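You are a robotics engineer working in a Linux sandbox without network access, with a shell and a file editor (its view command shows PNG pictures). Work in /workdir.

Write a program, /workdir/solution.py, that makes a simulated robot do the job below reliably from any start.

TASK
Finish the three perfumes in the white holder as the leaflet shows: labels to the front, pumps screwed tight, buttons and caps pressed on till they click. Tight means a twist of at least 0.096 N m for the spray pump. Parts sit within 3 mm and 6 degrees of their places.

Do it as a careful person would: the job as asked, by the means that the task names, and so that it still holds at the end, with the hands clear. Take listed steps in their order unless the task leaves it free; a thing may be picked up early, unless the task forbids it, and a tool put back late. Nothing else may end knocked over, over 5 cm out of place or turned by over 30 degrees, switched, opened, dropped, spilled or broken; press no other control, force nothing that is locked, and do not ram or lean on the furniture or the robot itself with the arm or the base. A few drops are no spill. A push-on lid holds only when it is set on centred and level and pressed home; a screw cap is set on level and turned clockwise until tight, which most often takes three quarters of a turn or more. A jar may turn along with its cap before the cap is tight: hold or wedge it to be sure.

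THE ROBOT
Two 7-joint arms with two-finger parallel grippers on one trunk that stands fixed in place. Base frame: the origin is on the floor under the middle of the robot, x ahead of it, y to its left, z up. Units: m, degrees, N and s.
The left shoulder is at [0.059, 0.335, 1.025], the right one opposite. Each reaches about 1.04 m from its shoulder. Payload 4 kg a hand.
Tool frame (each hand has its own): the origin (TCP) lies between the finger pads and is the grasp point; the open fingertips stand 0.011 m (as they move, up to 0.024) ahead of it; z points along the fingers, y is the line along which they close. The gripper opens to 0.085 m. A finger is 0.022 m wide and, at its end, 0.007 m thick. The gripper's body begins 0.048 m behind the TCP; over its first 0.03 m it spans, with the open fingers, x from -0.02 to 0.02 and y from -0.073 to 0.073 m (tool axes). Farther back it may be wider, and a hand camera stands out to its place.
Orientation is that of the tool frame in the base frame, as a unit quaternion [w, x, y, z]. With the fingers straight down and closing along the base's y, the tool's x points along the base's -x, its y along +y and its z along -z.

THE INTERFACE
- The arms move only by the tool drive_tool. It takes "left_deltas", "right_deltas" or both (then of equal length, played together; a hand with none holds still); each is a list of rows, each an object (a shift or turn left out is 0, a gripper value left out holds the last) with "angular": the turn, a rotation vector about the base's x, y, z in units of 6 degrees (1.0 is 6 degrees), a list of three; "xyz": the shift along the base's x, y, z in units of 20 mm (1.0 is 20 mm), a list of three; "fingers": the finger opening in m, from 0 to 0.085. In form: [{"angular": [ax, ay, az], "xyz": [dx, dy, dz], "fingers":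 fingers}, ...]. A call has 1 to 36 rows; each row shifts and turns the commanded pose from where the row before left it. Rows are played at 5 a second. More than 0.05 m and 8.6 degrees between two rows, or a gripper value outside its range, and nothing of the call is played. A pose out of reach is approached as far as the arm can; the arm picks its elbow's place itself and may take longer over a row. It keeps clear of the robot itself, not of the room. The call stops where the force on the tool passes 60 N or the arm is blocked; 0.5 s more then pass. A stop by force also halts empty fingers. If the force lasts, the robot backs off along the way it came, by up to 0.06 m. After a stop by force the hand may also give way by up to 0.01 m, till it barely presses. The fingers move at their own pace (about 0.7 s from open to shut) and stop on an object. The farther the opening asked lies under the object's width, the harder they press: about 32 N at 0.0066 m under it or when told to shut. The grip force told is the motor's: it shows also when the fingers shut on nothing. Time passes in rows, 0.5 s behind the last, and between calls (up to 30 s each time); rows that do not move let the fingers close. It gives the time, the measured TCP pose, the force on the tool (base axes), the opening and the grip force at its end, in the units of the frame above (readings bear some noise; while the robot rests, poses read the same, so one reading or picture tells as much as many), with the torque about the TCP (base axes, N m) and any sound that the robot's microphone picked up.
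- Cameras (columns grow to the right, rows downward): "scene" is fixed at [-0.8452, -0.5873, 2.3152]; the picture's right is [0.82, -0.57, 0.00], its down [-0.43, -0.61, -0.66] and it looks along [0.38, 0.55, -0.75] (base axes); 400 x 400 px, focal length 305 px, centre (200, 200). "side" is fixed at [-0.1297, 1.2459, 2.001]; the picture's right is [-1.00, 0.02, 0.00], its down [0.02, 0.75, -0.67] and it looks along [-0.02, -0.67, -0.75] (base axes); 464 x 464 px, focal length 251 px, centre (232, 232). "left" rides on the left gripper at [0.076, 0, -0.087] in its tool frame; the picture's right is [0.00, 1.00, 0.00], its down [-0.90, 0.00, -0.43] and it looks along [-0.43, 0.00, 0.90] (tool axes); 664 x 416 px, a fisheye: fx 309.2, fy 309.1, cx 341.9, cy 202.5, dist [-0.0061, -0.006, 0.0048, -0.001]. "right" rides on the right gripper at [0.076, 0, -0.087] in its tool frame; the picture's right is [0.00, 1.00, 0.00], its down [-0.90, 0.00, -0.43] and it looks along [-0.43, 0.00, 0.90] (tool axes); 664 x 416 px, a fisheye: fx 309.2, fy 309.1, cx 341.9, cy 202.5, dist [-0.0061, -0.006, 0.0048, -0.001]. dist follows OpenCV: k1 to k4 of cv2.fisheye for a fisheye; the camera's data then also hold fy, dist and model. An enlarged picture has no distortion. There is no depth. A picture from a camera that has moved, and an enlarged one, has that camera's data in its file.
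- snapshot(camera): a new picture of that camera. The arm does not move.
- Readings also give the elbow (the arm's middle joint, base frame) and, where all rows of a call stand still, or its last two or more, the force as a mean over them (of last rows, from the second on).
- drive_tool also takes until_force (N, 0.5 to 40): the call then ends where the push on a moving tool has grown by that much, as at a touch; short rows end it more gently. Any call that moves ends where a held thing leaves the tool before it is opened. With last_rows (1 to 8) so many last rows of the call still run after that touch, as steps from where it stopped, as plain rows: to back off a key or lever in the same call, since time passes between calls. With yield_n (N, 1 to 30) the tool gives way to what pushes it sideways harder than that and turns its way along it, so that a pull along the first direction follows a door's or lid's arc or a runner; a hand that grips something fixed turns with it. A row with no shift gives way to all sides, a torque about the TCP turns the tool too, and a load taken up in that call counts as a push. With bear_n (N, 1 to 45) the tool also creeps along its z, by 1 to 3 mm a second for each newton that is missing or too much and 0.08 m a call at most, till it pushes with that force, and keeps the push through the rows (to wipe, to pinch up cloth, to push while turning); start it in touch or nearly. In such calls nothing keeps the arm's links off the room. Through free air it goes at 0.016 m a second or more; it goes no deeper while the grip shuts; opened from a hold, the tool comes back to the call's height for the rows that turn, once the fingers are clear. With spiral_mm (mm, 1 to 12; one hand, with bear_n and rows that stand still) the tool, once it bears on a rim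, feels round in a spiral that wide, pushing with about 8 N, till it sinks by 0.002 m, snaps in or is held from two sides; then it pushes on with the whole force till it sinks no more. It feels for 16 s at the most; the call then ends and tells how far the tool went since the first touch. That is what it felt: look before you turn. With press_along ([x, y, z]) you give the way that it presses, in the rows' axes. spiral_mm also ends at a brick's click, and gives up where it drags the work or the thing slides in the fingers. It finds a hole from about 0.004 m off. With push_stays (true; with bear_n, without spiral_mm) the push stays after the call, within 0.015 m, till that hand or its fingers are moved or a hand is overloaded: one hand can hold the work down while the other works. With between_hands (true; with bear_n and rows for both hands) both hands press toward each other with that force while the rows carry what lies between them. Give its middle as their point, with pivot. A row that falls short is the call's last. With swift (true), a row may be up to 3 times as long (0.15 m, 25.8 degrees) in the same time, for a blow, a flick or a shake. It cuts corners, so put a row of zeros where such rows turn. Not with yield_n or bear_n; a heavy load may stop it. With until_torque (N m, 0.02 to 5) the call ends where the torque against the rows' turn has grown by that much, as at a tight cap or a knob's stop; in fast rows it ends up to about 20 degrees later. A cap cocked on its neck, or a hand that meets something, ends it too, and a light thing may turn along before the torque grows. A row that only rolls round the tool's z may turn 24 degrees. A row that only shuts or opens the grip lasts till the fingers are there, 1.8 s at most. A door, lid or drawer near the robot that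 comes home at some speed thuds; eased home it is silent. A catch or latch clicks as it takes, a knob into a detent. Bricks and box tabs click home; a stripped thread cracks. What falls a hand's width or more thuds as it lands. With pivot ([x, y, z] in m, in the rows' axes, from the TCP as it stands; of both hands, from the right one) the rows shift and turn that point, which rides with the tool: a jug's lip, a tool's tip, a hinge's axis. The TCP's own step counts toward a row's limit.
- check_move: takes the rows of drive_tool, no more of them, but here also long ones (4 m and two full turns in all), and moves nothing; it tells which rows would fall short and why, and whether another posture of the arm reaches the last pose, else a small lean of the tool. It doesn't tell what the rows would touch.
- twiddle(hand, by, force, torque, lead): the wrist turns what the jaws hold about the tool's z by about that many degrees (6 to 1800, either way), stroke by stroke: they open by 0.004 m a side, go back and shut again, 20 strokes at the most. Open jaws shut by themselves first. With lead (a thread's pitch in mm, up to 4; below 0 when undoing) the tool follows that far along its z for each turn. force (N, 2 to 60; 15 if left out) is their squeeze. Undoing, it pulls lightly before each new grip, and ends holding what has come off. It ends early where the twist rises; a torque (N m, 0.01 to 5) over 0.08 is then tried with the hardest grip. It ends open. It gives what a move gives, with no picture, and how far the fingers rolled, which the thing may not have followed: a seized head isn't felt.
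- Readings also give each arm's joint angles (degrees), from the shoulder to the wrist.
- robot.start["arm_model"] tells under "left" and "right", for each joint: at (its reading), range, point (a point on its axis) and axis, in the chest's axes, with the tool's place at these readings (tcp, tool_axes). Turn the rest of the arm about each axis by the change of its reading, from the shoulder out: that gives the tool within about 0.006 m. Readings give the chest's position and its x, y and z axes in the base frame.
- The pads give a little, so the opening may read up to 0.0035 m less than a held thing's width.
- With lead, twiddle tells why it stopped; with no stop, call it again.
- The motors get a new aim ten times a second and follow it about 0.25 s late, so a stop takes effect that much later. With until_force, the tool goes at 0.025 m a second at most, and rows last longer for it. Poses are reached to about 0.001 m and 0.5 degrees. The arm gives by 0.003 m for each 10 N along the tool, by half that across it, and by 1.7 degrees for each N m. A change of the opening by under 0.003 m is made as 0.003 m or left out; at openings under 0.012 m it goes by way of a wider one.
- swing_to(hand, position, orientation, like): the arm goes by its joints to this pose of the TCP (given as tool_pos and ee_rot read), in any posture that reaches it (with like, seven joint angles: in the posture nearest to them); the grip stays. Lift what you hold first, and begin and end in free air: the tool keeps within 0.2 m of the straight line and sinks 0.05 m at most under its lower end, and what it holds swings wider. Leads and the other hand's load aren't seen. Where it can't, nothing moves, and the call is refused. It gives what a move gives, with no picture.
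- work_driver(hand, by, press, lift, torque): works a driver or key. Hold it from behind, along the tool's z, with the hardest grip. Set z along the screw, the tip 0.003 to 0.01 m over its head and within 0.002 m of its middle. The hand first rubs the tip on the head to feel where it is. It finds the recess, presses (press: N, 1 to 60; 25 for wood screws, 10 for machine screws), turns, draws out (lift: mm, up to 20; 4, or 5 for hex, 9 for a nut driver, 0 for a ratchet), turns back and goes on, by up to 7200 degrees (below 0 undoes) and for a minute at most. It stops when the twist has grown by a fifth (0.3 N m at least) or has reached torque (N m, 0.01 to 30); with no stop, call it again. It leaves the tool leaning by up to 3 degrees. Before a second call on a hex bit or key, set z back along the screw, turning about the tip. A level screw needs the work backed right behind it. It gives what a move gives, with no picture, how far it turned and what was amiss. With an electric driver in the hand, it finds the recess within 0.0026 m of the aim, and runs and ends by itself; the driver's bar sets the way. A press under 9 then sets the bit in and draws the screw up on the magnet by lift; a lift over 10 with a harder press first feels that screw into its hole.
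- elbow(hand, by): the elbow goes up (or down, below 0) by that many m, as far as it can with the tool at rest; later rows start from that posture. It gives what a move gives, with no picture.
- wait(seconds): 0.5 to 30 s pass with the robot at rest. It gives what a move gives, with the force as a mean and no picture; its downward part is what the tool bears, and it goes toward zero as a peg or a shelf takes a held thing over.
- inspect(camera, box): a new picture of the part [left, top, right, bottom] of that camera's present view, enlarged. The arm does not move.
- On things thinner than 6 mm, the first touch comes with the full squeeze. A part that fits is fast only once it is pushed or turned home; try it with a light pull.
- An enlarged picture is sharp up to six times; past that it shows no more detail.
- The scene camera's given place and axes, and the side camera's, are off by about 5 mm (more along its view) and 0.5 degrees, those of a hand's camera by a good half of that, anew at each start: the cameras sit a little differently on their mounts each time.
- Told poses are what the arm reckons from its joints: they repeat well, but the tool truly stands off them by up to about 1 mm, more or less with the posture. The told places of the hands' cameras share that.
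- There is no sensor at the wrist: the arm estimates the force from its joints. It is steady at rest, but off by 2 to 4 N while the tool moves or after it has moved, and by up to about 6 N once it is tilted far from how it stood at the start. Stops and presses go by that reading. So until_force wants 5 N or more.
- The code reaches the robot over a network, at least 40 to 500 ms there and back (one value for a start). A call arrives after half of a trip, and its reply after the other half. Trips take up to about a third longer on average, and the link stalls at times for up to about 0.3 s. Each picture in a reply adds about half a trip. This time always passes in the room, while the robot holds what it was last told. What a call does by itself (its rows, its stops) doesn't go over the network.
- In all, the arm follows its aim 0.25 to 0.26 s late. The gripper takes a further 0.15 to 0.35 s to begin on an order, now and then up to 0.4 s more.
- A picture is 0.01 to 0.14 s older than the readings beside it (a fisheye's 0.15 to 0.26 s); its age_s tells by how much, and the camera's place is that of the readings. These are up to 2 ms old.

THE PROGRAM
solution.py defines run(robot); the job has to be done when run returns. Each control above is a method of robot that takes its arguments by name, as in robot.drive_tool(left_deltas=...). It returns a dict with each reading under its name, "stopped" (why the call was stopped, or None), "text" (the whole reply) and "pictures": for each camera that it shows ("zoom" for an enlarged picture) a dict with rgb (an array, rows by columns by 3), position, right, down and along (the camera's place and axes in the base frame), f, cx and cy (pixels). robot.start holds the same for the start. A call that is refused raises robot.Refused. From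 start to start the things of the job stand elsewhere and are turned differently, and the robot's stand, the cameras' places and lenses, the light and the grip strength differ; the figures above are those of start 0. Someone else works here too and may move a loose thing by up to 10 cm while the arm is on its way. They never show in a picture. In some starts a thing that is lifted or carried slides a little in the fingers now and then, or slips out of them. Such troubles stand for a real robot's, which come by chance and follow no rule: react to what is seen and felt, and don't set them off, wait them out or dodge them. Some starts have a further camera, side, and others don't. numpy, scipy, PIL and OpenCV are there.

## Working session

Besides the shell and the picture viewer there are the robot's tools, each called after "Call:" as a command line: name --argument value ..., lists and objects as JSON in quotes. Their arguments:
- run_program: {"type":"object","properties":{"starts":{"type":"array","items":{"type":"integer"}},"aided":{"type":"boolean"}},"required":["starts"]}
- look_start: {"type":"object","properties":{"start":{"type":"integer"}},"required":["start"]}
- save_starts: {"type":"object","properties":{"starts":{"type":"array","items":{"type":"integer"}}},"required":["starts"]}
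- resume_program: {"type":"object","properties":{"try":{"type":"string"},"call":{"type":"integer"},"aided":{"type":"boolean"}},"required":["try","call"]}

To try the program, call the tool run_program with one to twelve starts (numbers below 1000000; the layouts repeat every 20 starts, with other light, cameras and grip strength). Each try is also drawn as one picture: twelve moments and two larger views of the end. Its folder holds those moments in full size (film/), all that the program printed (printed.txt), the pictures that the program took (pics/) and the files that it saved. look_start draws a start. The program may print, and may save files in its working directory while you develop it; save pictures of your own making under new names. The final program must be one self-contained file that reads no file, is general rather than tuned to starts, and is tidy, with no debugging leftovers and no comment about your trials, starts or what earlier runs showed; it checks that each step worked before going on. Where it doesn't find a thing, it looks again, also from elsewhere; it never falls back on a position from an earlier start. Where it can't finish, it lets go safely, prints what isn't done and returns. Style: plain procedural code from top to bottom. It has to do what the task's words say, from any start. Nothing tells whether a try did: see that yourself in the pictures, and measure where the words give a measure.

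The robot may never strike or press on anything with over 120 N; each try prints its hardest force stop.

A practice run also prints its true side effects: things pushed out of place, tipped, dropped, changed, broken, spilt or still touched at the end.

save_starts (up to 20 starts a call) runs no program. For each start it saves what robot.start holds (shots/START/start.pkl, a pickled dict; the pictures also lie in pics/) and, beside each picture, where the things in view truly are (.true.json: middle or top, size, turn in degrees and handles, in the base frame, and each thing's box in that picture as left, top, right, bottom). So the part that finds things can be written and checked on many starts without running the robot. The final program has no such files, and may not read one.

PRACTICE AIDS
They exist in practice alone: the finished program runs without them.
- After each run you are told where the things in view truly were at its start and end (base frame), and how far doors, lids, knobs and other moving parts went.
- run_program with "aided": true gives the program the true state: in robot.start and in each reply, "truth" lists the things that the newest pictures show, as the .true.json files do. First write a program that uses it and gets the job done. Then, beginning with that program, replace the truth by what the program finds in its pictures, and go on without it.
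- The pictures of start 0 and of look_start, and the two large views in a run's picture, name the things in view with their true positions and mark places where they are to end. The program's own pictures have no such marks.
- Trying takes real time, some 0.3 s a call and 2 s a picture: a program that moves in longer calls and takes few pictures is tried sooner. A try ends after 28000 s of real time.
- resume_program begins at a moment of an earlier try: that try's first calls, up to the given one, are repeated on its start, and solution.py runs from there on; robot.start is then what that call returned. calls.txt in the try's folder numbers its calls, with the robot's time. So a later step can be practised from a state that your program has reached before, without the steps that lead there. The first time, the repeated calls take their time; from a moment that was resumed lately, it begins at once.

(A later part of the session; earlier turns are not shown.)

```bash
cd /workdir; python3 -c "
import json,glob,pickle
for s in range(20):
    seen={}
    for c in ['scene','side','left','right']:
        try: d=json.load(open(f'shots/{s}/pics/000_{c}.true.json'))
        except Exception as e: continue
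        for t in d['things']:
            seen[(t['name'],tuple(t['centre']))]=t
    st=pickle.load(open(f'shots/{s}/start.pkl','rb'))
    print('START',s,list(st['pictures']),st['left_tool_pos'],st['right_tool_pos'],st['chest position'])
    for k in sorted(seen):
        t=seen[k]; print('   ',t['name'],t['centre'],t['size'],t['yaw'],t['tilt'],t['foot_top_z'],{a:b for a,b in t.items() if a not in ('name','centre','size','yaw','tilt','foot_top_z','box')})
"; python3 -c "
import numpy,scipy,cv2,PIL; print(numpy.__version__,scipy.__version__,cv2.__version__,PIL.__version__)
try:
  import matplotlib; print('mpl')
except Exception as e: print(e)
try:
  import mujoco; print('mj')
except Exception as e: print(e)
try:
  import torch; print('torch')
except Exception as e: print(e)
"; which gcc g++ cc
```

```text
START 0 ['scene', 'right', 'left', 'side'] [0.4759, 0.262, 0.9991] [0.5126, -0.181, 0.9938] [-0.0, -0.0, 1.0247]
    pump rest [0.543, -0.096, 0.77] [0.17, 0.05, 0.06] -94.0 0 [0.74, 0.8] {}
    spray button [0.545, 0.279, 0.748] [0.013, 0.013, 0.016] -57.0 0 [0.74, 0.756] {}
    spray button [0.569, 0.167, 0.748] [0.013, 0.013, 0.016] -61.0 0 [0.74, 0.756] {}
    spray button [0.616, 0.24, 0.746] [0.013, 0.013, 0.016] 130.0 90 [0.74, 0.753] {}
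    spray pump [0.539, -0.154, 0.787] [0.03, 0.03, 0.082] -94.0 0 [0.746, 0.828] {}
    spray pump [0.543, -0.096, 0.787] [0.03, 0.03, 0.082] -94.0 0 [0.746, 0.828] {}
    spray pump [0.579, 0.067, 0.757] [0.03, 0.03, 0.082] -81.0 104 [0.73, 0.785] {}
    square bottle [0.611, 0.6, 0.78] [0.046, 0.03, 0.08] 16.0 0 [0.74, 0.82] {}
    square bottle [0.613, 0.537, 0.78] [0.046, 0.03, 0.08] -172.0 0 [0.74, 0.82] {}
    square bottle [0.78, 0.209, 0.78] [0.046, 0.03, 0.08] -178.0 0 [0.74, 0.82] {}
    tall overcap [0.668, -0.116, 0.756] [0.032, 0.032, 0.046] 134.0 90 [0.74, 0.772] {}
    tall overcap [0.683, 0.026, 0.756] [0.032, 0.032, 0.046] 174.0 90 [0.74, 0.772] {}
    tall overcap [0.745, -0.093, 0.756] [0.032, 0.032, 0.046] -113.0 90 [0.74, 0.772] {}
START 1 ['scene', 'right', 'left', 'side'] [0.4375, 0.1416, 1.0446] [0.4554, -0.2967, 1.028] [-0.0001, -0.0001, 1.0247]
    pump rest [0.599, -0.287, 0.77] [0.17, 0.05, 0.06] -104.0 0 [0.74, 0.8] {}
    spray button [0.57, -0.09, 0.746] [0.013, 0.013, 0.016] 136.0 90 [0.74, 0.753] {}
    spray button [0.577, 0.127, 0.748] [0.013, 0.013, 0.016] -68.0 0 [0.74, 0.756] {}
    spray button [0.636, -0.116, 0.746] [0.013, 0.013, 0.016] -5.0 90 [0.74, 0.753] {}
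    spray pump [0.586, -0.343, 0.787] [0.03, 0.03, 0.082] -104.0 0 [0.746, 0.828] {}
    spray pump [0.599, -0.287, 0.787] [0.03, 0.03, 0.082] -104.0 0 [0.746, 0.828] {}
    spray pump [0.636, -0.166, 0.758] [0.03, 0.03, 0.082] -43.0 105 [0.73, 0.786] {}
    square bottle [0.594, 0.376, 0.78] [0.046, 0.03, 0.08] 89.0 0 [0.74, 0.82] {}
    square bottle [0.656, 0.229, 0.78] [0.046, 0.03, 0.08] -69.0 0 [0.74, 0.82] {}
    square bottle [0.665, 0.315, 0.78] [0.046, 0.03, 0.08] 93.0 0 [0.74, 0.82] {}
    tall overcap [0.515, -0.326, 0.756] [0.032, 0.032, 0.046] 110.0 90 [0.74, 0.772] {}
    tall overcap [0.754, -0.147, 0.756] [0.032, 0.032, 0.046] -142.0 90 [0.74, 0.772] {}
    tall overcap [0.768, 0.1, 0.756] [0.032, 0.032, 0.046] -11.0 90 [0.74, 0.772] {}
START 2 ['scene', 'right', 'left', 'side'] [0.5424, 0.0243, 1.069] [0.4387, -0.3211, 1.0842] [0.0, -0.0001, 1.0249]
    pump rest [0.55, -0.411, 0.77] [0.17, 0.05, 0.06] -85.0 0 [0.74, 0.8] {}
    spray button [0.531, -0.128, 0.746] [0.013, 0.013, 0.016] -128.0 90 [0.74, 0.753] {}
    spray button [0.566, -0.015, 0.748] [0.013, 0.013, 0.016] -66.0 0 [0.74, 0.756] {}
    spray button [0.619, -0.065, 0.748] [0.013, 0.013, 0.016] -61.0 0 [0.74, 0.756] {}
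    spray pump [0.547, -0.212, 0.757] [0.03, 0.03, 0.082] -130.0 104 [0.73, 0.785] {}
    spray pump [0.556, -0.469, 0.787] [0.03, 0.03, 0.082] -85.0 0 [0.746, 0.828] {}
    spray pump [0.582, -0.279, 0.758] [0.03, 0.03, 0.082] -59.0 105 [0.73, 0.786] {}
    square bottle [0.625, 0.101, 0.78] [0.046, 0.03, 0.08] 157.0 0 [0.74, 0.82] {}
    square bottle [0.749, -0.01, 0.78] [0.046, 0.03, 0.08] -27.0 0 [0.74, 0.82] {}
    square bottle [0.767, 0.228, 0.78] [0.046, 0.03, 0.08] -146.0 0 [0.74, 0.82] {}
    tall overcap [0.722, -0.404, 0.756] [0.032, 0.032, 0.046] -61.0 90 [0.74, 0.772] {}
    tall overcap [0.723, -0.275, 0.756] [0.032, 0.032, 0.046] -152.0 90 [0.74, 0.772] {}
    tall overcap [0.809, -0.12, 0.756] [0.032, 0.032, 0.046] 58.0 90 [0.74, 0.772] {}
START 3 ['scene', 'right', 'left', 'side'] [0.5439, 0.2862, 0.9894] [0.4919, -0.2308, 1.006] [0.0001, -0.0, 1.0248]
    gauge rest [0.605, 0.615, 0.748] [0.06, 0.05, 0.016] -90.0 0 [0.74, 0.756] {}
    pressure gauge [0.605, 0.615, 0.766] [0.042, 0.042, 0.04] -90.0 0 [0.746, 0.786] {}
    pump rest [0.618, -0.193, 0.77] [0.17, 0.05, 0.06] -112.0 0 [0.74, 0.8] {}
    spray button [0.558, 0.192, 0.746] [0.013, 0.013, 0.016] 80.0 90 [0.74, 0.753] {}
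    spray button [0.592, 0.129, 0.748] [0.013, 0.013, 0.016] -84.0 0 [0.74, 0.756] {}
    spray button [0.664, -0.061, 0.746] [0.013, 0.013, 0.016] -61.0 90 [0.74, 0.753] {}
    spray pump [0.58, -0.068, 0.757] [0.03, 0.03, 0.082] -69.0 104 [0.73, 0.785] {}
    spray pump [0.597, -0.247, 0.787] [0.03, 0.03, 0.082] -112.0 0 [0.746, 0.828] {}
    spray pump [0.618, -0.193, 0.787] [0.03, 0.03, 0.082] -112.0 0 [0.746, 0.828] {}
    square bottle [0.546, 0.304, 0.78] [0.046, 0.03, 0.08] -63.0 0 [0.74, 0.82] {}
    square bottle [0.617, 0.282, 0.78] [0.046, 0.03, 0.08] 119.0 0 [0.74, 0.82] {}
    square bottle [0.696, 0.337, 0.78] [0.046, 0.03, 0.08] 88.0 0 [0.74, 0.82] {}
    tall overcap [0.519, -0.276, 0.756] [0.032, 0.032, 0.046] 146.0 90 [0.74, 0.772] {}
    tall overcap [0.603, 0.012, 0.756] [0.032, 0.032, 0.046] -169.0 90 [0.74, 0.772] {}
    tall overcap [0.731, -0.198, 0.756] [0.032, 0.032, 0.046] 82.0 90 [0.74, 0.772] {}
START 4 ['scene', 'right', 'left', 'side'] [0.5245, 0.1417, 0.9982] [0.4673, -0.2793, 1.0243] [0.0001, 0.0001, 1.0248]
    gauge rest [0.605, 0.465, 0.748] [0.06, 0.05, 0.016] -90.0 0 [0.74, 0.756] {}
    pressure gauge [0.605, 0.465, 0.766] [0.042, 0.042, 0.04] -90.0 0 [0.746, 0.786] {}
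    pump rest [0.674, -0.272, 0.77] [0.17, 0.05, 0.06] -64.0 0 [0.74, 0.8] {}
    spray button [0.532, -0.107, 0.746] [0.013, 0.013, 0.016] 81.0 90 [0.74, 0.753] {}
    spray button [0.563, 0.034, 0.746] [0.013, 0.013, 0.016] -87.0 90 [0.74, 0.753] {}
    spray button [0.569, -0.046, 0.746] [0.013, 0.013, 0.016] -95.0 90 [0.74, 0.753] {}
    spray pump [0.649, -0.219, 0.787] [0.03, 0.03, 0.082] -64.0 0 [0.746, 0.828] {}
    spray pump [0.674, -0.272, 0.787] [0.03, 0.03, 0.082] -64.0 0 [0.746, 0.828] {}
    spray pump [0.725, -0.356, 0.758] [0.03, 0.03, 0.082] 49.0 105 [0.73, 0.785] {}
    square bottle [0.519, 0.209, 0.78] [0.046, 0.03, 0.08] 19.0 0 [0.74, 0.82] {}
    square bottle [0.686, 0.263, 0.78] [0.046, 0.03, 0.08] -63.0 0 [0.74, 0.82] {}
    square bottle [0.816, 0.166, 0.78] [0.046, 0.03, 0.08] 60.0 0 [0.74, 0.82] {}
    tall overcap [0.534, -0.237, 0.756] [0.032, 0.032, 0.046] 43.0 90 [0.74, 0.772] {}
    tall overcap [0.669, -0.385, 0.756] [0.032, 0.032, 0.046] -35.0 90 [0.739, 0.774] {}
    tall overcap [0.748, -0.135, 0.756] [0.032, 0.032, 0.046] -54.0 90 [0.74, 0.772] {}
START 5 ['scene', 'right', 'left', 'side'] [0.527, 0.1319, 1.0169] [0.4835, -0.2477, 1.0147] [-0.0, -0.0, 1.0248]
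    leaflet [0.856, -0.02, 0.873] [0.42, 0.193, 0.265] -90.0 0 [0.74, 1.005] {}
    pump rest [0.568, -0.194, 0.77] [0.17, 0.05, 0.06] -87.0 0 [0.74, 0.8] {}
    spray button [0.536, 0.057, 0.746] [0.013, 0.013, 0.016] 71.0 90 [0.74, 0.753] {}
    spray button [0.594, 0.061, 0.748] [0.013, 0.013, 0.016] -58.0 0 [0.74, 0.756] {}
    spray button [0.61, 0.196, 0.748] [0.013, 0.013, 0.016] -68.0 0 [0.74, 0.756] {}
    spray pump [0.56, -0.097, 0.758] [0.03, 0.03, 0.082] -153.0 105 [0.73, 0.786] {}
    spray pump [0.568, -0.194, 0.787] [0.03, 0.03, 0.082] -87.0 0 [0.746, 0.828] {}
    spray pump [0.609, -0.321, 0.757] [0.03, 0.03, 0.082] -135.0 104 [0.73, 0.785] {}
    square bottle [0.524, 0.246, 0.78] [0.046, 0.03, 0.08] 124.0 0 [0.74, 0.82] {}
    square bottle [0.66, 0.29, 0.78] [0.046, 0.03, 0.08] -148.0 0 [0.74, 0.82] {}
    square bottle [0.854, 0.311, 0.78] [0.046, 0.03, 0.08] 103.0 0 [0.74, 0.82] {}
    tall overcap [0.546, -0.036, 0.756] [0.032, 0.032, 0.046] -163.0 90 [0.74, 0.772] {}
    tall overcap [0.635, -0.167, 0.756] [0.032, 0.032, 0.046] -109.0 90 [0.74, 0.772] {}
    tall overcap [0.711, -0.19, 0.756] [0.032, 0.032, 0.046] -121.0 90 [0.74, 0.772] {}
START 6 ['scene', 'right', 'left', 'side'] [0.4512, 0.0907, 1.0447] [0.5256, -0.3481, 1.0018] [0.0001, -0.0002, 1.0247]
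    pump rest [0.56, -0.345, 0.77] [0.17, 0.05, 0.06] -95.0 0 [0.74, 0.8] {}
    spray button [0.516, -0.034, 0.748] [0.013, 0.013, 0.016] -104.0 0 [0.74, 0.756] {}
    spray button [0.541, -0.072, 0.748] [0.013, 0.013, 0.016] -92.0 0 [0.74, 0.756] {}
    spray button [0.674, 0.204, 0.746] [0.013, 0.013, 0.016] -78.0 90 [0.74, 0.753] {}
    spray pump [0.554, -0.403, 0.787] [0.03, 0.03, 0.082] -95.0 0 [0.746, 0.828] {}
    spray pump [0.56, -0.345, 0.787] [0.03, 0.03, 0.082] -95.0 0 [0.746, 0.828] {}
    spray pump [0.589, -0.185, 0.757] [0.03, 0.03, 0.082] -137.0 104 [0.73, 0.785] {}
    square bottle [0.577, 0.059, 0.78] [0.046, 0.03, 0.08] -162.0 0 [0.74, 0.82] {}
    square bottle [0.597, 0.259, 0.78] [0.046, 0.03, 0.08] -19.0 0 [0.74, 0.82] {}
    square bottle [0.748, 0.225, 0.78] [0.046, 0.03, 0.08] 44.0 0 [0.74, 0.82] {}
    tall overcap [0.649, -0.321, 0.756] [0.032, 0.032, 0.046] -5.0 90 [0.74, 0.772] {}
    tall overcap [0.691, -0.218, 0.756] [0.032, 0.032, 0.046] -139.0 90 [0.74, 0.772] {}
    tall overcap [0.726, -0.348, 0.756] [0.032, 0.032, 0.046] -18.0 90 [0.74, 0.772] {}
START 7 ['scene', 'right', 'left', 'side'] [0.4517, 0.0825, 1.0589] [0.4816, -0.3302, 1.0504] [-0.0002, -0.0001, 1.0246]
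    pump rest [0.655, -0.269, 0.77] [0.17, 0.05, 0.06] -87.0 0 [0.74, 0.8] {}
    spray button [0.52, 0.05, 0.746] [0.013, 0.013, 0.016] 52.0 90 [0.74, 0.753] {}
    spray button [0.544, 0.091, 0.746] [0.013, 0.013, 0.016] 179.0 90 [0.74, 0.753] {}
    spray button [0.586, 0.025, 0.746] [0.013, 0.013, 0.016] -27.0 90 [0.74, 0.753] {}
    spray pump [0.554, -0.217, 0.758] [0.03, 0.03, 0.082] 170.0 105 [0.73, 0.786] {}
    spray pump [0.655, -0.269, 0.787] [0.03, 0.03, 0.082] -87.0 0 [0.746, 0.828] {}
    spray pump [0.658, -0.327, 0.787] [0.03, 0.03, 0.082] -87.0 0 [0.746, 0.828] {}
    square bottle [0.544, 0.147, 0.78] [0.046, 0.03, 0.08] -79.0 0 [0.74, 0.82] {}
    square bottle [0.718, 0.228, 0.78] [0.046, 0.03, 0.08] -17.0 0 [0.74, 0.82] {}
    square bottle [0.779, 0.298, 0.78] [0.046, 0.03, 0.08] 178.0 0 [0.74, 0.82] {}
    tall overcap [0.604, -0.104, 0.756] [0.032, 0.032, 0.046] 113.0 90 [0.74, 0.772] {}
    tall overcap [0.744, -0.189, 0.756] [0.032, 0.032, 0.046] 38.0 90 [0.74, 0.772] {}
    tall overcap [0.757, -0.339, 0.756] [0.032, 0.032, 0.046] 127.0 90 [0.74, 0.772] {}
START 8 ['scene', 'right', 'left', 'side'] [0.4332, 0.1535, 1.08] [0.4249, -0.1762, 1.0632] [0.0001, 0.0, 1.0247]
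    pump rest [0.553, -0.214, 0.77] [0.17, 0.05, 0.06] -96.0 0 [0.74, 0.8] {}
    spray button [0.543, 0.038, 0.746] [0.013, 0.013, 0.016] -98.0 90 [0.74, 0.753] {}
    spray button [0.562, 0.101, 0.746] [0.013, 0.013, 0.016] 100.0 90 [0.74, 0.753] {}
    spray button [0.596, 0.196, 0.746] [0.013, 0.013, 0.016] 39.0 90 [0.74, 0.753] {}
    spray pump [0.547, -0.272, 0.787] [0.03, 0.03, 0.082] -96.0 0 [0.746, 0.828] {}
    spray pump [0.553, -0.214, 0.787] [0.03, 0.03, 0.082] -96.0 0 [0.746, 0.828] {}
    spray pump [0.616, 0.05, 0.758] [0.03, 0.03, 0.082] -63.0 105 [0.73, 0.786] {}
    square bottle [0.634, 0.322, 0.78] [0.046, 0.03, 0.08] 36.0 0 [0.74, 0.82] {}
    square bottle [0.698, 0.439, 0.78] [0.046, 0.03, 0.08] -97.0 0 [0.74, 0.82] {}
    square bottle [0.764, 0.147, 0.78] [0.046, 0.03, 0.08] 118.0 0 [0.74, 0.82] {}
    tall overcap [0.51, 0.09, 0.756] [0.032, 0.032, 0.046] -120.0 90 [0.74, 0.772] {}
    tall overcap [0.625, -0.031, 0.756] [0.032, 0.032, 0.046] -28.0 90 [0.74, 0.772] {}
    tall overcap [0.755, -0.205, 0.756] [0.032, 0.032, 0.046] -127.0 90 [0.74, 0.772] {}
START 9 ['scene', 'right', 'left', 'side'] [0.5176, 0.167, 0.9844] [0.4147, -0.2001, 1.0817] [0.0001, 0.0, 1.0247]
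    gauge rest [0.605, 0.515, 0.748] [0.06, 0.05, 0.016] -90.0 0 [0.74, 0.756] {}
    pressure gauge [0.605, 0.515, 0.766] [0.042, 0.042, 0.04] -90.0 0 [0.746, 0.786] {}
    pump rest [0.589, -0.277, 0.77] [0.17, 0.05, 0.06] -95.0 0 [0.74, 0.8] {}
    spray button [0.522, 0.048, 0.746] [0.013, 0.013, 0.016] 93.0 90 [0.74, 0.753] {}
    spray button [0.612, -0.039, 0.748] [0.013, 0.013, 0.016] -93.0 0 [0.74, 0.756] {}
    spray button [0.632, 0.221, 0.746] [0.013, 0.013, 0.016] -155.0 90 [0.74, 0.753] {}
    spray pump [0.554, -0.109, 0.758] [0.03, 0.03, 0.082] 158.0 105 [0.73, 0.786] {}
    spray pump [0.586, -0.392, 0.757] [0.03, 0.03, 0.082] -16.0 104 [0.73, 0.785] {}
    spray pump [0.589, -0.277, 0.787] [0.03, 0.03, 0.082] -95.0 0 [0.746, 0.828] {}
    square bottle [0.65, 0.378, 0.78] [0.046, 0.03, 0.08] 139.0 0 [0.74, 0.82] {}
    square bottle [0.711, 0.301, 0.78] [0.046, 0.03, 0.08] -35.0 0 [0.74, 0.82] {}
    square bottle [0.751, 0.238, 0.78] [0.046, 0.03, 0.08] 16.0 0 [0.74, 0.82] {}
    tall overcap [0.509, -0.368, 0.756] [0.032, 0.032, 0.046] -173.0 90 [0.74, 0.772] {}
    tall overcap [0.652, -0.124, 0.756] [0.032, 0.032, 0.046] -59.0 90 [0.74, 0.772] {}
    tall overcap [0.72, -0.288, 0.756] [0.032, 0.032, 0.046] 8.0 90 [0.74, 0.772] {}
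START 10 ['scene', 'right', 'left', 'side'] [0.375, 0.0271, 1.003] [0.5474, -0.3613, 1.0128] [0.0001, 0.0001, 1.0249]
    pump rest [0.581, -0.362, 0.77] [0.17, 0.05, 0.06] -87.0 0 [0.74, 0.8] {}
    spray button [0.533, -0.032, 0.748] [0.013, 0.013, 0.016] -64.0 0 [0.74, 0.756] {}
    spray button [0.547, -0.206, 0.746] [0.013, 0.013, 0.016] 99.0 90 [0.74, 0.753] {}
    spray button [0.569, -0.142, 0.748] [0.013, 0.013, 0.016] -127.0 0 [0.74, 0.756] {}
    spray pump [0.549, -0.27, 0.758] [0.03, 0.03, 0.082] 161.0 105 [0.73, 0.786] {}
    spray pump [0.581, -0.362, 0.787] [0.03, 0.03, 0.082] -87.0 0 [0.746, 0.828] {}
    spray pump [0.584, -0.42, 0.787] [0.03, 0.03, 0.082] -87.0 0 [0.746, 0.828] {}
    square bottle [0.555, 0.146, 0.78] [0.046, 0.03, 0.08] 30.0 0 [0.74, 0.82] {}
    square bottle [0.653, 0.209, 0.78] [0.046, 0.03, 0.08] 143.0 0 [0.74, 0.82] {}
    square bottle [0.768, 0.197, 0.78] [0.046, 0.03, 0.08] -52.0 0 [0.74, 0.82] {}
    tall overcap [0.519, -0.418, 0.756] [0.032, 0.032, 0.046] -3.0 90 [0.74, 0.772] {}
    tall overcap [0.653, -0.424, 0.756] [0.032, 0.032, 0.046] 64.0 90 [0.74, 0.772] {}
    tall overcap [0.697, -0.339, 0.756] [0.032, 0.032, 0.046] 30.0 90 [0.74, 0.772] {}
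START 11 ['scene', 'right', 'left', 'side'] [0.5547, 0.3185, 0.9907] [0.5114, -0.1837, 1.0004] [0.0001, 0.0, 1.0248]
    leaflet [0.941, 0.156, 0.873] [0.42, 0.193, 0.265] -92.0 0 [0.74, 1.005] {}
    pump rest [0.658, -0.081, 0.77] [0.17, 0.05, 0.06] -90.0 0 [0.74, 0.8] {}
    spray button [0.526, 0.193, 0.746] [0.013, 0.013, 0.016] -130.0 90 [0.74, 0.753] {}
    spray button [0.57, 0.274, 0.748] [0.013, 0.013, 0.016] -94.0 0 [0.74, 0.756] {}
    spray button [0.587, 0.228, 0.746] [0.013, 0.013, 0.016] 175.0 90 [0.74, 0.753] {}
    spray pump [0.574, -0.008, 0.757] [0.03, 0.03, 0.082] -67.0 104 [0.73, 0.785] {}
    spray pump [0.658, -0.081, 0.787] [0.03, 0.03, 0.082] -90.0 0 [0.746, 0.828] {}
    spray pump [0.665, -0.211, 0.757] [0.03, 0.03, 0.082] -63.0 104 [0.73, 0.785] {}
    square bottle [0.52, 0.249, 0.78] [0.046, 0.03, 0.08] -85.0 0 [0.74, 0.82] {}
    square bottle [0.581, 0.095, 0.78] [0.046, 0.03, 0.08] -3.0 0 [0.74, 0.82] {}
    square bottle [0.59, 0.523, 0.78] [0.046, 0.03, 0.08] 129.0 0 [0.74, 0.82] {}
    tall overcap [0.542, -0.071, 0.756] [0.032, 0.032, 0.046] -164.0 90 [0.74, 0.772] {}
    tall overcap [0.766, 0.046, 0.756] [0.032, 0.032, 0.046] 44.0 90 [0.74, 0.772] {}
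    tall overcap [0.775, 0.241, 0.756] [0.032, 0.032, 0.046] 2.0 90 [0.74, 0.772] {}
START 12 ['scene', 'right', 'left', 'side'] [0.4934, 0.2281, 1.0307] [0.502, -0.208, 1.054] [-0.0, 0.0001, 1.0249]
    pump rest [0.586, -0.141, 0.77] [0.17, 0.05, 0.06] -87.0 0 [0.74, 0.8] {}
    spray button [0.544, 0.117, 0.746] [0.013, 0.013, 0.016] 13.0 90 [0.74, 0.753] {}
    spray button [0.573, 0.066, 0.746] [0.013, 0.013, 0.016] -171.0 90 [0.74, 0.753] {}
    spray button [0.589, 0.254, 0.746] [0.013, 0.013, 0.016] 86.0 90 [0.74, 0.753] {}
    spray pump [0.582, -0.083, 0.787] [0.03, 0.03, 0.082] -87.0 0 [0.746, 0.828] {}
    spray pump [0.586, -0.141, 0.787] [0.03, 0.03, 0.082] -87.0 0 [0.746, 0.828] {}
    spray pump [0.619, -0.285, 0.757] [0.03, 0.03, 0.082] -63.0 104 [0.73, 0.785] {}
    square bottle [0.582, 0.532, 0.78] [0.046, 0.03, 0.08] -104.0 0 [0.74, 0.82] {}
    square bottle [0.671, 0.406, 0.78] [0.046, 0.03, 0.08] -78.0 0 [0.74, 0.82] {}
    square bottle [0.748, 0.176, 0.78] [0.046, 0.03, 0.08] -113.0 0 [0.74, 0.82] {}
    tall overcap [0.51, -0.224, 0.756] [0.032, 0.032, 0.046] -104.0 90 [0.74, 0.772] {}
    tall overcap [0.511, -0.109, 0.756] [0.032, 0.032, 0.046] 54.0 90 [0.74, 0.772] {}
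    tall overcap [0.701, -0.16, 0.756] [0.032, 0.032, 0.046] -24.0 90 [0.74, 0.772] {}
START 13 ['scene', 'right', 'left', 'side'] [0.4292, 0.1665, 1.0606] [0.4652, -0.2817, 1.035] [0.0001, 0.0001, 1.0247]
    pump rest [0.696, -0.174, 0.77] [0.17, 0.05, 0.06] -87.0 0 [0.74, 0.8] {}
    spray button [0.521, -0.019, 0.746] [0.013, 0.013, 0.016] -124.0 90 [0.74, 0.753] {}
    spray button [0.556, -0.053, 0.746] [0.013, 0.013, 0.016] 172.0 90 [0.74, 0.753] {}
    spray button [0.602, 0.123, 0.746] [0.013, 0.013, 0.016] 152.0 90 [0.74, 0.753] {}
    spray pump [0.56, -0.17, 0.758] [0.03, 0.03, 0.082] -172.0 105 [0.73, 0.786] {}
    spray pump [0.561, -0.306, 0.757] [0.03, 0.03, 0.082] -81.0 104 [0.73, 0.785] {}
    spray pump [0.696, -0.174, 0.787] [0.03, 0.03, 0.082] -87.0 0 [0.746, 0.828] {}
    square bottle [0.552, 0.167, 0.78] [0.046, 0.03, 0.08] 118.0 0 [0.74, 0.82] {}
    square bottle [0.712, 0.399, 0.78] [0.046, 0.03, 0.08] 95.0 0 [0.74, 0.82] {}
    square bottle [0.79, 0.163, 0.78] [0.046, 0.03, 0.08] -87.0 0 [0.74, 0.82] {}
    tall overcap [0.587, 0.049, 0.756] [0.032, 0.032, 0.046] -52.0 90 [0.74, 0.772] {}
    tall overcap [0.609, -0.051, 0.756] [0.032, 0.032, 0.046] 48.0 90 [0.74, 0.772] {}
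    tall overcap [0.775, -0.097, 0.756] [0.032, 0.032, 0.046] -98.0 90 [0.74, 0.772] {}
START 14 ['scene', 'right', 'left', 'side'] [0.4333, 0.1545, 1.0615] [0.4844, -0.2464, 0.9941] [-0.0, -0.0001, 1.0248]
    pump rest [0.575, -0.23, 0.77] [0.17, 0.05, 0.06] -90.0 0 [0.74, 0.8] {}
    spray button [0.562, -0.007, 0.746] [0.013, 0.013, 0.016] 61.0 90 [0.74, 0.753] {}
    spray button [0.581, 0.069, 0.746] [0.013, 0.013, 0.016] -59.0 90 [0.74, 0.753] {}
    spray button [0.616, 0.089, 0.748] [0.013, 0.013, 0.016] -59.0 0 [0.74, 0.756] {}
    spray pump [0.557, -0.091, 0.758] [0.03, 0.03, 0.082] 148.0 105 [0.73, 0.786] {}
    spray pump [0.575, -0.23, 0.787] [0.03, 0.03, 0.082] -90.0 0 [0.746, 0.828] {}
    spray pump [0.637, -0.346, 0.758] [0.03, 0.03, 0.082] 126.0 105 [0.73, 0.786] {}
    square bottle [0.76, 0.212, 0.78] [0.046, 0.03, 0.08] 116.0 0 [0.74, 0.82] {}
    square bottle [0.773, 0.351, 0.78] [0.046, 0.03, 0.08] -29.0 0 [0.74, 0.82] {}
    square bottle [0.796, 0.099, 0.78] [0.046, 0.03, 0.08] 143.0 0 [0.74, 0.82] {}
    tall overcap [0.721, -0.142, 0.756] [0.032, 0.032, 0.046] -176.0 90 [0.74, 0.772] {}
    tall overcap [0.722, -0.067, 0.756] [0.032, 0.032, 0.046] -171.0 90 [0.74, 0.772] {}
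    tall overcap [0.828, -0.256, 0.756] [0.032, 0.032, 0.046] 31.0 90 [0.74, 0.772] {}
START 15 ['scene', 'right', 'left', 'side'] [0.4386, 0.1382, 1.0672] [0.5319, -0.2421, 0.9865] [0.0, 0.0001, 1.0249]
    pump rest [0.612, -0.22, 0.77] [0.17, 0.05, 0.06] -79.0 0 [0.74, 0.8] {}
    spray button [0.511, 0.119, 0.748] [0.013, 0.013, 0.016] -79.0 0 [0.74, 0.756] {}
    spray button [0.588, 0.079, 0.748] [0.013, 0.013, 0.016] -78.0 0 [0.74, 0.756] {}
    spray button [0.608, 0.138, 0.746] [0.013, 0.013, 0.016] 76.0 90 [0.74, 0.753] {}
    spray pump [0.593, -0.088, 0.758] [0.03, 0.03, 0.082] -62.0 105 [0.73, 0.786] {}
    spray pump [0.612, -0.22, 0.787] [0.03, 0.03, 0.082] -79.0 0 [0.746, 0.828] {}
    spray pump [0.624, -0.277, 0.787] [0.03, 0.03, 0.082] -79.0 0 [0.746, 0.828] {}
    square bottle [0.565, 0.203, 0.78] [0.046, 0.03, 0.08] 15.0 0 [0.74, 0.82] {}
    square bottle [0.579, 0.384, 0.78] [0.046, 0.03, 0.08] -35.0 0 [0.74, 0.82] {}
    square bottle [0.778, 0.0, 0.78] [0.046, 0.03, 0.08] 152.0 0 [0.74, 0.82] {}
    tall overcap [0.605, 0.032, 0.756] [0.032, 0.032, 0.046] 88.0 90 [0.74, 0.772] {}
    tall overcap [0.745, -0.193, 0.756] [0.032, 0.032, 0.046] -101.0 90 [0.74, 0.772] {}
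    tall overcap [0.784, -0.066, 0.756] [0.032, 0.032, 0.046] 87.0 90 [0.74, 0.772] {}
START 16 ['scene', 'right', 'left', 'side'] [0.5112, 0.1851, 0.9991] [0.5217, -0.3489, 1.0052] [0.0001, 0.0001, 1.0249]
    gauge rest [0.605, 0.515, 0.748] [0.06, 0.05, 0.016] -90.0 0 [0.74, 0.756] {}
    pressure gauge [0.605, 0.515, 0.766] [0.042, 0.042, 0.04] -90.0 0 [0.746, 0.786] {}
    pump rest [0.562, -0.311, 0.77] [0.17, 0.05, 0.06] -93.0 0 [0.74, 0.8] {}
    spray button [0.533, -0.044, 0.746] [0.013, 0.013, 0.016] -22.0 90 [0.74, 0.753] {}
    spray button [0.566, 0.055, 0.746] [0.013, 0.013, 0.016] 5.0 90 [0.74, 0.753] {}
    spray button [0.571, 0.018, 0.746] [0.013, 0.013, 0.016] 3.0 90 [0.74, 0.753] {}
    spray pump [0.558, -0.369, 0.787] [0.03, 0.03, 0.082] -93.0 0 [0.746, 0.828] {}
    spray pump [0.564, -0.253, 0.787] [0.03, 0.03, 0.082] -107.0 0 [0.746, 0.828] {}
    spray pump [0.589, -0.154, 0.758] [0.03, 0.03, 0.082] 134.0 105 [0.73, 0.786] {}
    square bottle [0.558, 0.149, 0.78] [0.046, 0.03, 0.08] 8.0 0 [0.74, 0.82] {}
    square bottle [0.594, 0.332, 0.78] [0.046, 0.03, 0.08] -75.0 0 [0.74, 0.82] {}
    square bottle [0.689, 0.338, 0.78] [0.046, 0.03, 0.08] 112.0 0 [0.74, 0.82] {}
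    tall overcap [0.662, -0.182, 0.756] [0.032, 0.032, 0.046] -179.0 90 [0.74, 0.772] {}
    tall overcap [0.744, -0.122, 0.756] [0.032, 0.032, 0.046] 56.0 90 [0.74, 0.772] {}
    tall overcap [0.746, -0.23, 0.756] [0.032, 0.032, 0.046] 22.0 90 [0.74, 0.772] {}
START 17 ['scene', 'right', 'left', 'side'] [0.4117, 0.2045, 1.0903] [0.4131, -0.2008, 1.0754] [-0.0001, -0.0001, 1.0248]
    pump rest [0.665, -0.207, 0.77] [0.17, 0.05, 0.06] -66.0 0 [0.74, 0.8] {}
    spray button [0.545, 0.135, 0.746] [0.013, 0.013, 0.016] 63.0 90 [0.74, 0.753] {}
    spray button [0.572, 0.208, 0.746] [0.013, 0.013, 0.016] 14.0 90 [0.74, 0.753] {}
    spray button [0.614, 0.198, 0.746] [0.013, 0.013, 0.016] 108.0 90 [0.74, 0.753] {}
    spray pump [0.542, -0.035, 0.758] [0.03, 0.03, 0.082] 123.0 105 [0.73, 0.786] {}
    spray pump [0.665, -0.207, 0.787] [0.03, 0.03, 0.082] -66.0 0 [0.746, 0.828] {}
    spray pump [0.688, -0.26, 0.787] [0.03, 0.03, 0.082] -66.0 0 [0.746, 0.828] {}
    square bottle [0.547, 0.428, 0.78] [0.046, 0.03, 0.08] -108.0 0 [0.74, 0.82] {}
    square bottle [0.589, 0.257, 0.78] [0.046, 0.03, 0.08] 8.0 0 [0.74, 0.82] {}
    square bottle [0.76, 0.285, 0.78] [0.046, 0.03, 0.08] 136.0 0 [0.74, 0.82] {}
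    tall overcap [0.518, -0.194, 0.756] [0.032, 0.032, 0.046] 85.0 90 [0.74, 0.772] {}
    tall overcap [0.641, -0.072, 0.756] [0.032, 0.032, 0.046] 172.0 90 [0.74, 0.772] {}
    tall overcap [0.811, -0.172, 0.756] [0.032, 0.032, 0.046] -124.0 90 [0.74, 0.772] {}
START 18 ['scene', 'right', 'left', 'side'] [0.5056, 0.1993, 1.0386] [0.4743, -0.2645, 1.0245] [0.0001, 0.0001, 1.0249]
    pump rest [0.555, -0.202, 0.77] [0.17, 0.05, 0.06] -84.0 0 [0.74, 0.8] {}
    spray button [0.517, 0.095, 0.746] [0.013, 0.013, 0.016] 40.0 90 [0.74, 0.753] {}
    spray button [0.544, 0.24, 0.746] [0.013, 0.013, 0.016] 107.0 90 [0.74, 0.753] {}
    spray button [0.561, 0.103, 0.746] [0.013, 0.013, 0.016] -10.0 90 [0.74, 0.753] {}
    spray pump [0.555, -0.202, 0.787] [0.03, 0.03, 0.082] -84.0 0 [0.746, 0.828] {}
    spray pump [0.562, -0.26, 0.787] [0.03, 0.03, 0.082] -84.0 0 [0.746, 0.828] {}
    spray pump [0.596, -0.006, 0.758] [0.03, 0.03, 0.082] 159.0 106 [0.727, 0.79] {}
    square bottle [0.599, 0.169, 0.78] [0.046, 0.03, 0.08] 139.0 0 [0.74, 0.82] {}
    square bottle [0.606, 0.432, 0.78] [0.046, 0.03, 0.08] -90.0 0 [0.74, 0.82] {}
    square bottle [0.652, 0.321, 0.78] [0.046, 0.03, 0.08] -143.0 0 [0.74, 0.82] {}
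    tall overcap [0.672, -0.159, 0.756] [0.032, 0.032, 0.046] -50.0 90 [0.74, 0.772] {}
    tall overcap [0.768, 0.049, 0.756] [0.032, 0.032, 0.046] 68.0 90 [0.74, 0.772] {}
    tall overcap [0.809, 0.171, 0.756] [0.032, 0.032, 0.046] -174.0 90 [0.74, 0.772] {}
START 19 ['scene', 'right', 'left', 'side'] [0.4223, 0.1838, 1.0728] [0.435, -0.1503, 1.0836] [-0.0, -0.0001, 1.0248]
    pump rest [0.599, -0.184, 0.77] [0.17, 0.05, 0.06] -82.0 0 [0.74, 0.8] {}
    spray button [0.528, 0.022, 0.746] [0.013, 0.013, 0.016] -64.0 90 [0.74, 0.753] {}
    spray button [0.555, 0.17, 0.746] [0.013, 0.013, 0.016] 21.0 90 [0.74, 0.753] {}
    spray button [0.604, 0.066, 0.746] [0.013, 0.013, 0.016] 131.0 90 [0.74, 0.753] {}
    spray pump [0.583, -0.061, 0.757] [0.03, 0.03, 0.082] 81.0 104 [0.73, 0.785] {}
    spray pump [0.599, -0.184, 0.787] [0.03, 0.03, 0.082] -82.0 0 [0.746, 0.828] {}
    spray pump [0.608, -0.242, 0.787] [0.03, 0.03, 0.082] -82.0 0 [0.746, 0.828] {}
    square bottle [0.576, 0.239, 0.78] [0.046, 0.03, 0.08] -53.0 0 [0.74, 0.82] {}
    square bottle [0.625, 0.41, 0.78] [0.046, 0.03, 0.08] -66.0 0 [0.74, 0.82] {}
    square bottle [0.716, 0.403, 0.78] [0.046, 0.03, 0.08] -17.0 0 [0.74, 0.82] {}
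    tall overcap [0.608, 0.013, 0.756] [0.032, 0.032, 0.046] 118.0 90 [0.74, 0.772] {}
    tall overcap [0.702, -0.176, 0.756] [0.032, 0.032, 0.046] -69.0 90 [0.74, 0.772] {}
    tall overcap [0.764, 0.085, 0.756] [0.032, 0.032, 0.046] -78.0 90 [0.74, 0.772] {}
2.3.5 1.16.1 4.12.0 12.3.0
No module named 'matplotlib'
mj
No module named 'torch'which: no gcc in (/usr/local/sbin:/usr/local/bin:/usr/sbin:/usr/bin:/sbin:/bin)
which: no g++ in (/usr/local/sbin:/usr/local/bin:/usr/sbin:/usr/bin:/sbin:/bin)
which: no cc in (/usr/local/sbin:/usr/local/bin:/usr/sbin:/usr/bin:/sbin:/bin)
```

```bash
cd /workdir; mkdir -p view; python3 -c "
import cv2,numpy as np
ims=[]
for s in range(1,7):
    ims.append(np.hstack([cv2.imread(f'shots/{s}/pics/000_right.png'),cv2.imread(f'shots/{s}/pics/000_left.png')]))
cv2.imwrite('view/a.png',np.vstack(ims[:3]));cv2.imwrite('view/b.png',np.vstack(ims[3:]))
"
```

```text
(no output)
```

View /workdir/view/a.png

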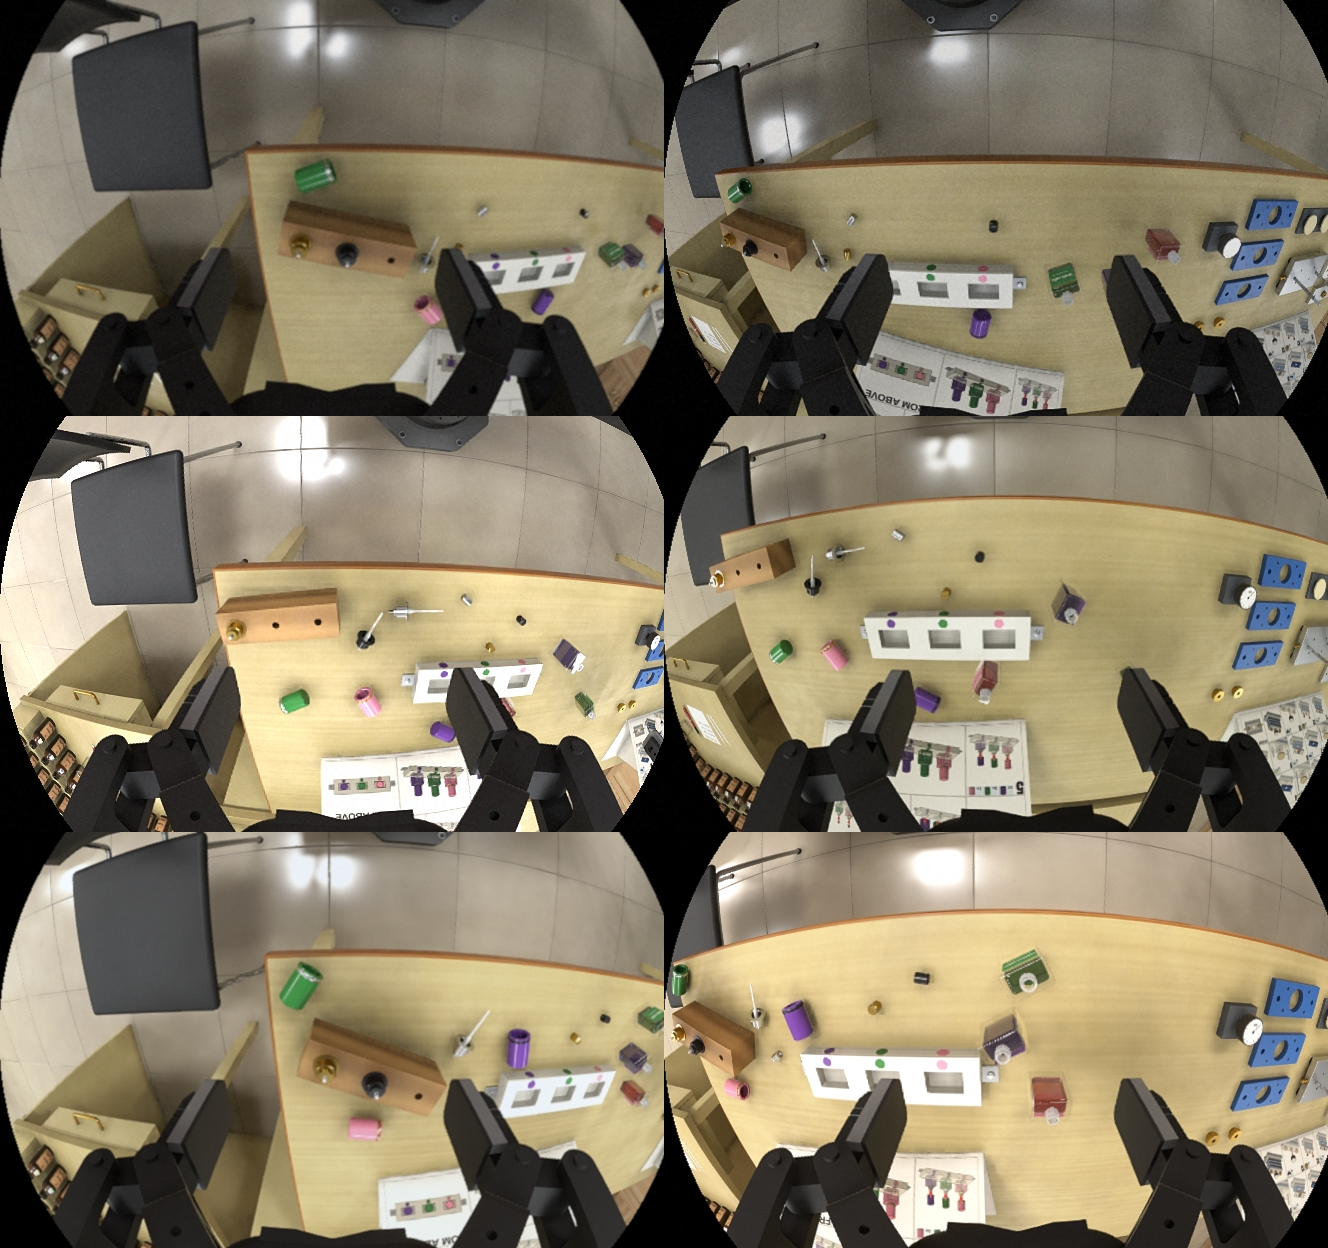

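View /workdir/view/b.png

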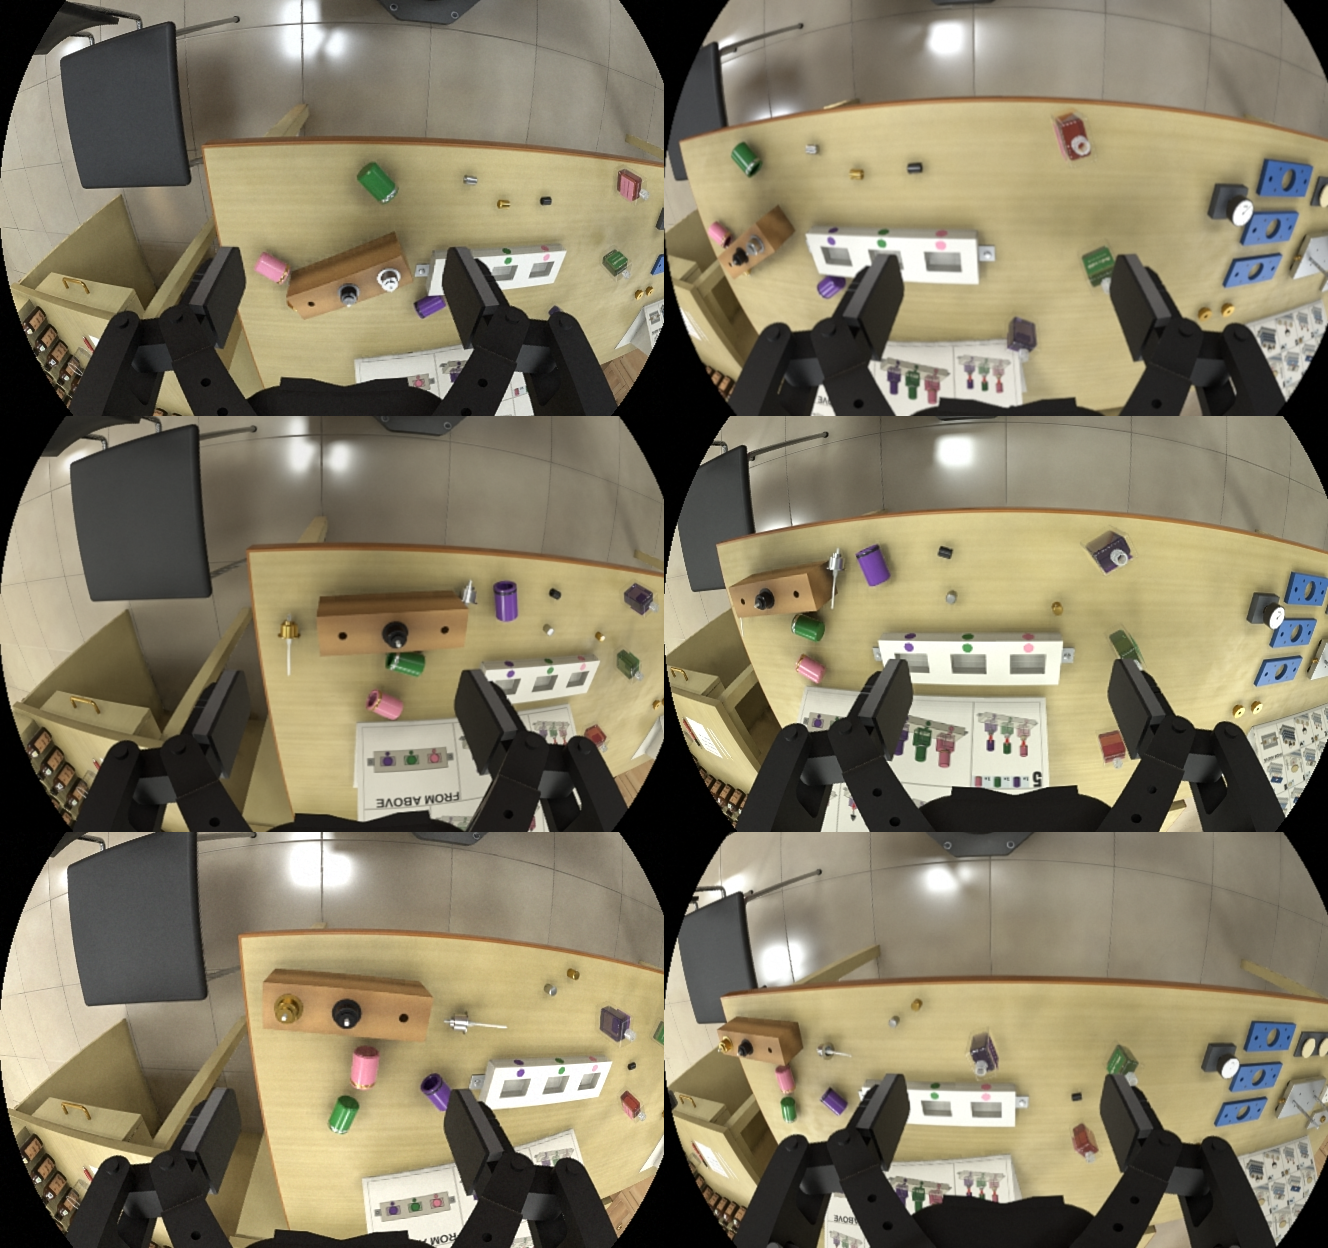

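```bash
cd /workdir; cat > solution.py <<'EOF'
import numpy as np, cv2, pickle
from scipy.spatial.transform import Rotation as Rot

def quat2R(q): return Rot.from_quat([q[1],q[2],q[3],q[0]])
DOWN=quat2R([0,0,1,0])
def run(robot):
    st=dict(robot.start)
    def move(hand,p,R,fingers=None):
        nonlocal st
        p0=np.array(st[hand+'_tool_pos']);R0=quat2R(st[hand+'_ee_rot'])
        d=np.array(p)-p0; rv=np.degrees((R*R0.inv()).as_rotvec())
        n=int(max(1,np.ceil(np.linalg.norm(d)/0.04),np.ceil(np.linalg.norm(rv)/8)))
        row={'xyz':list(d/n/0.02),'angular':list(rv/n/6)}
        if fingers is not None: row['fingers']=fingers
        r=robot.drive_tool(**{hand+'_deltas':[row]*n})
        st=r
        print(r['text'], list(r['pictures']), list(r.keys()))
        return r
    def zoom(cam,box,name):
        r=robot.inspect(camera=cam,box=box)
        print(r['text'],{k:(v if k!='rgb' else v.shape) for k,v in r['pictures']['zoom'].items()})
        cv2.imwrite(name+'.png',r['pictures']['zoom']['rgb'][:,:,::-1])
    R=Rot.from_euler('y',-35,degrees=True)*DOWN
    move('left',[0.66,0.2,1.02],R)
    r=robot.snapshot(camera='left'); print(r['text'],list(r.keys()))
    zoom('left',[140,40,540,330],'leaf')
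    zoom('left',[200,100,340,220],'leaf1')
    zoom('left',[340,100,480,220],'leaf2')
    move('left',[0.66,0.23,0.90],DOWN)
    zoom('left',[220,130,460,300],'holder')
    move('right',[0.58,0.03,0.86],DOWN)
    zoom('right',[260,130,460,300],'pump')
EOF
```

```text
(no output)
```

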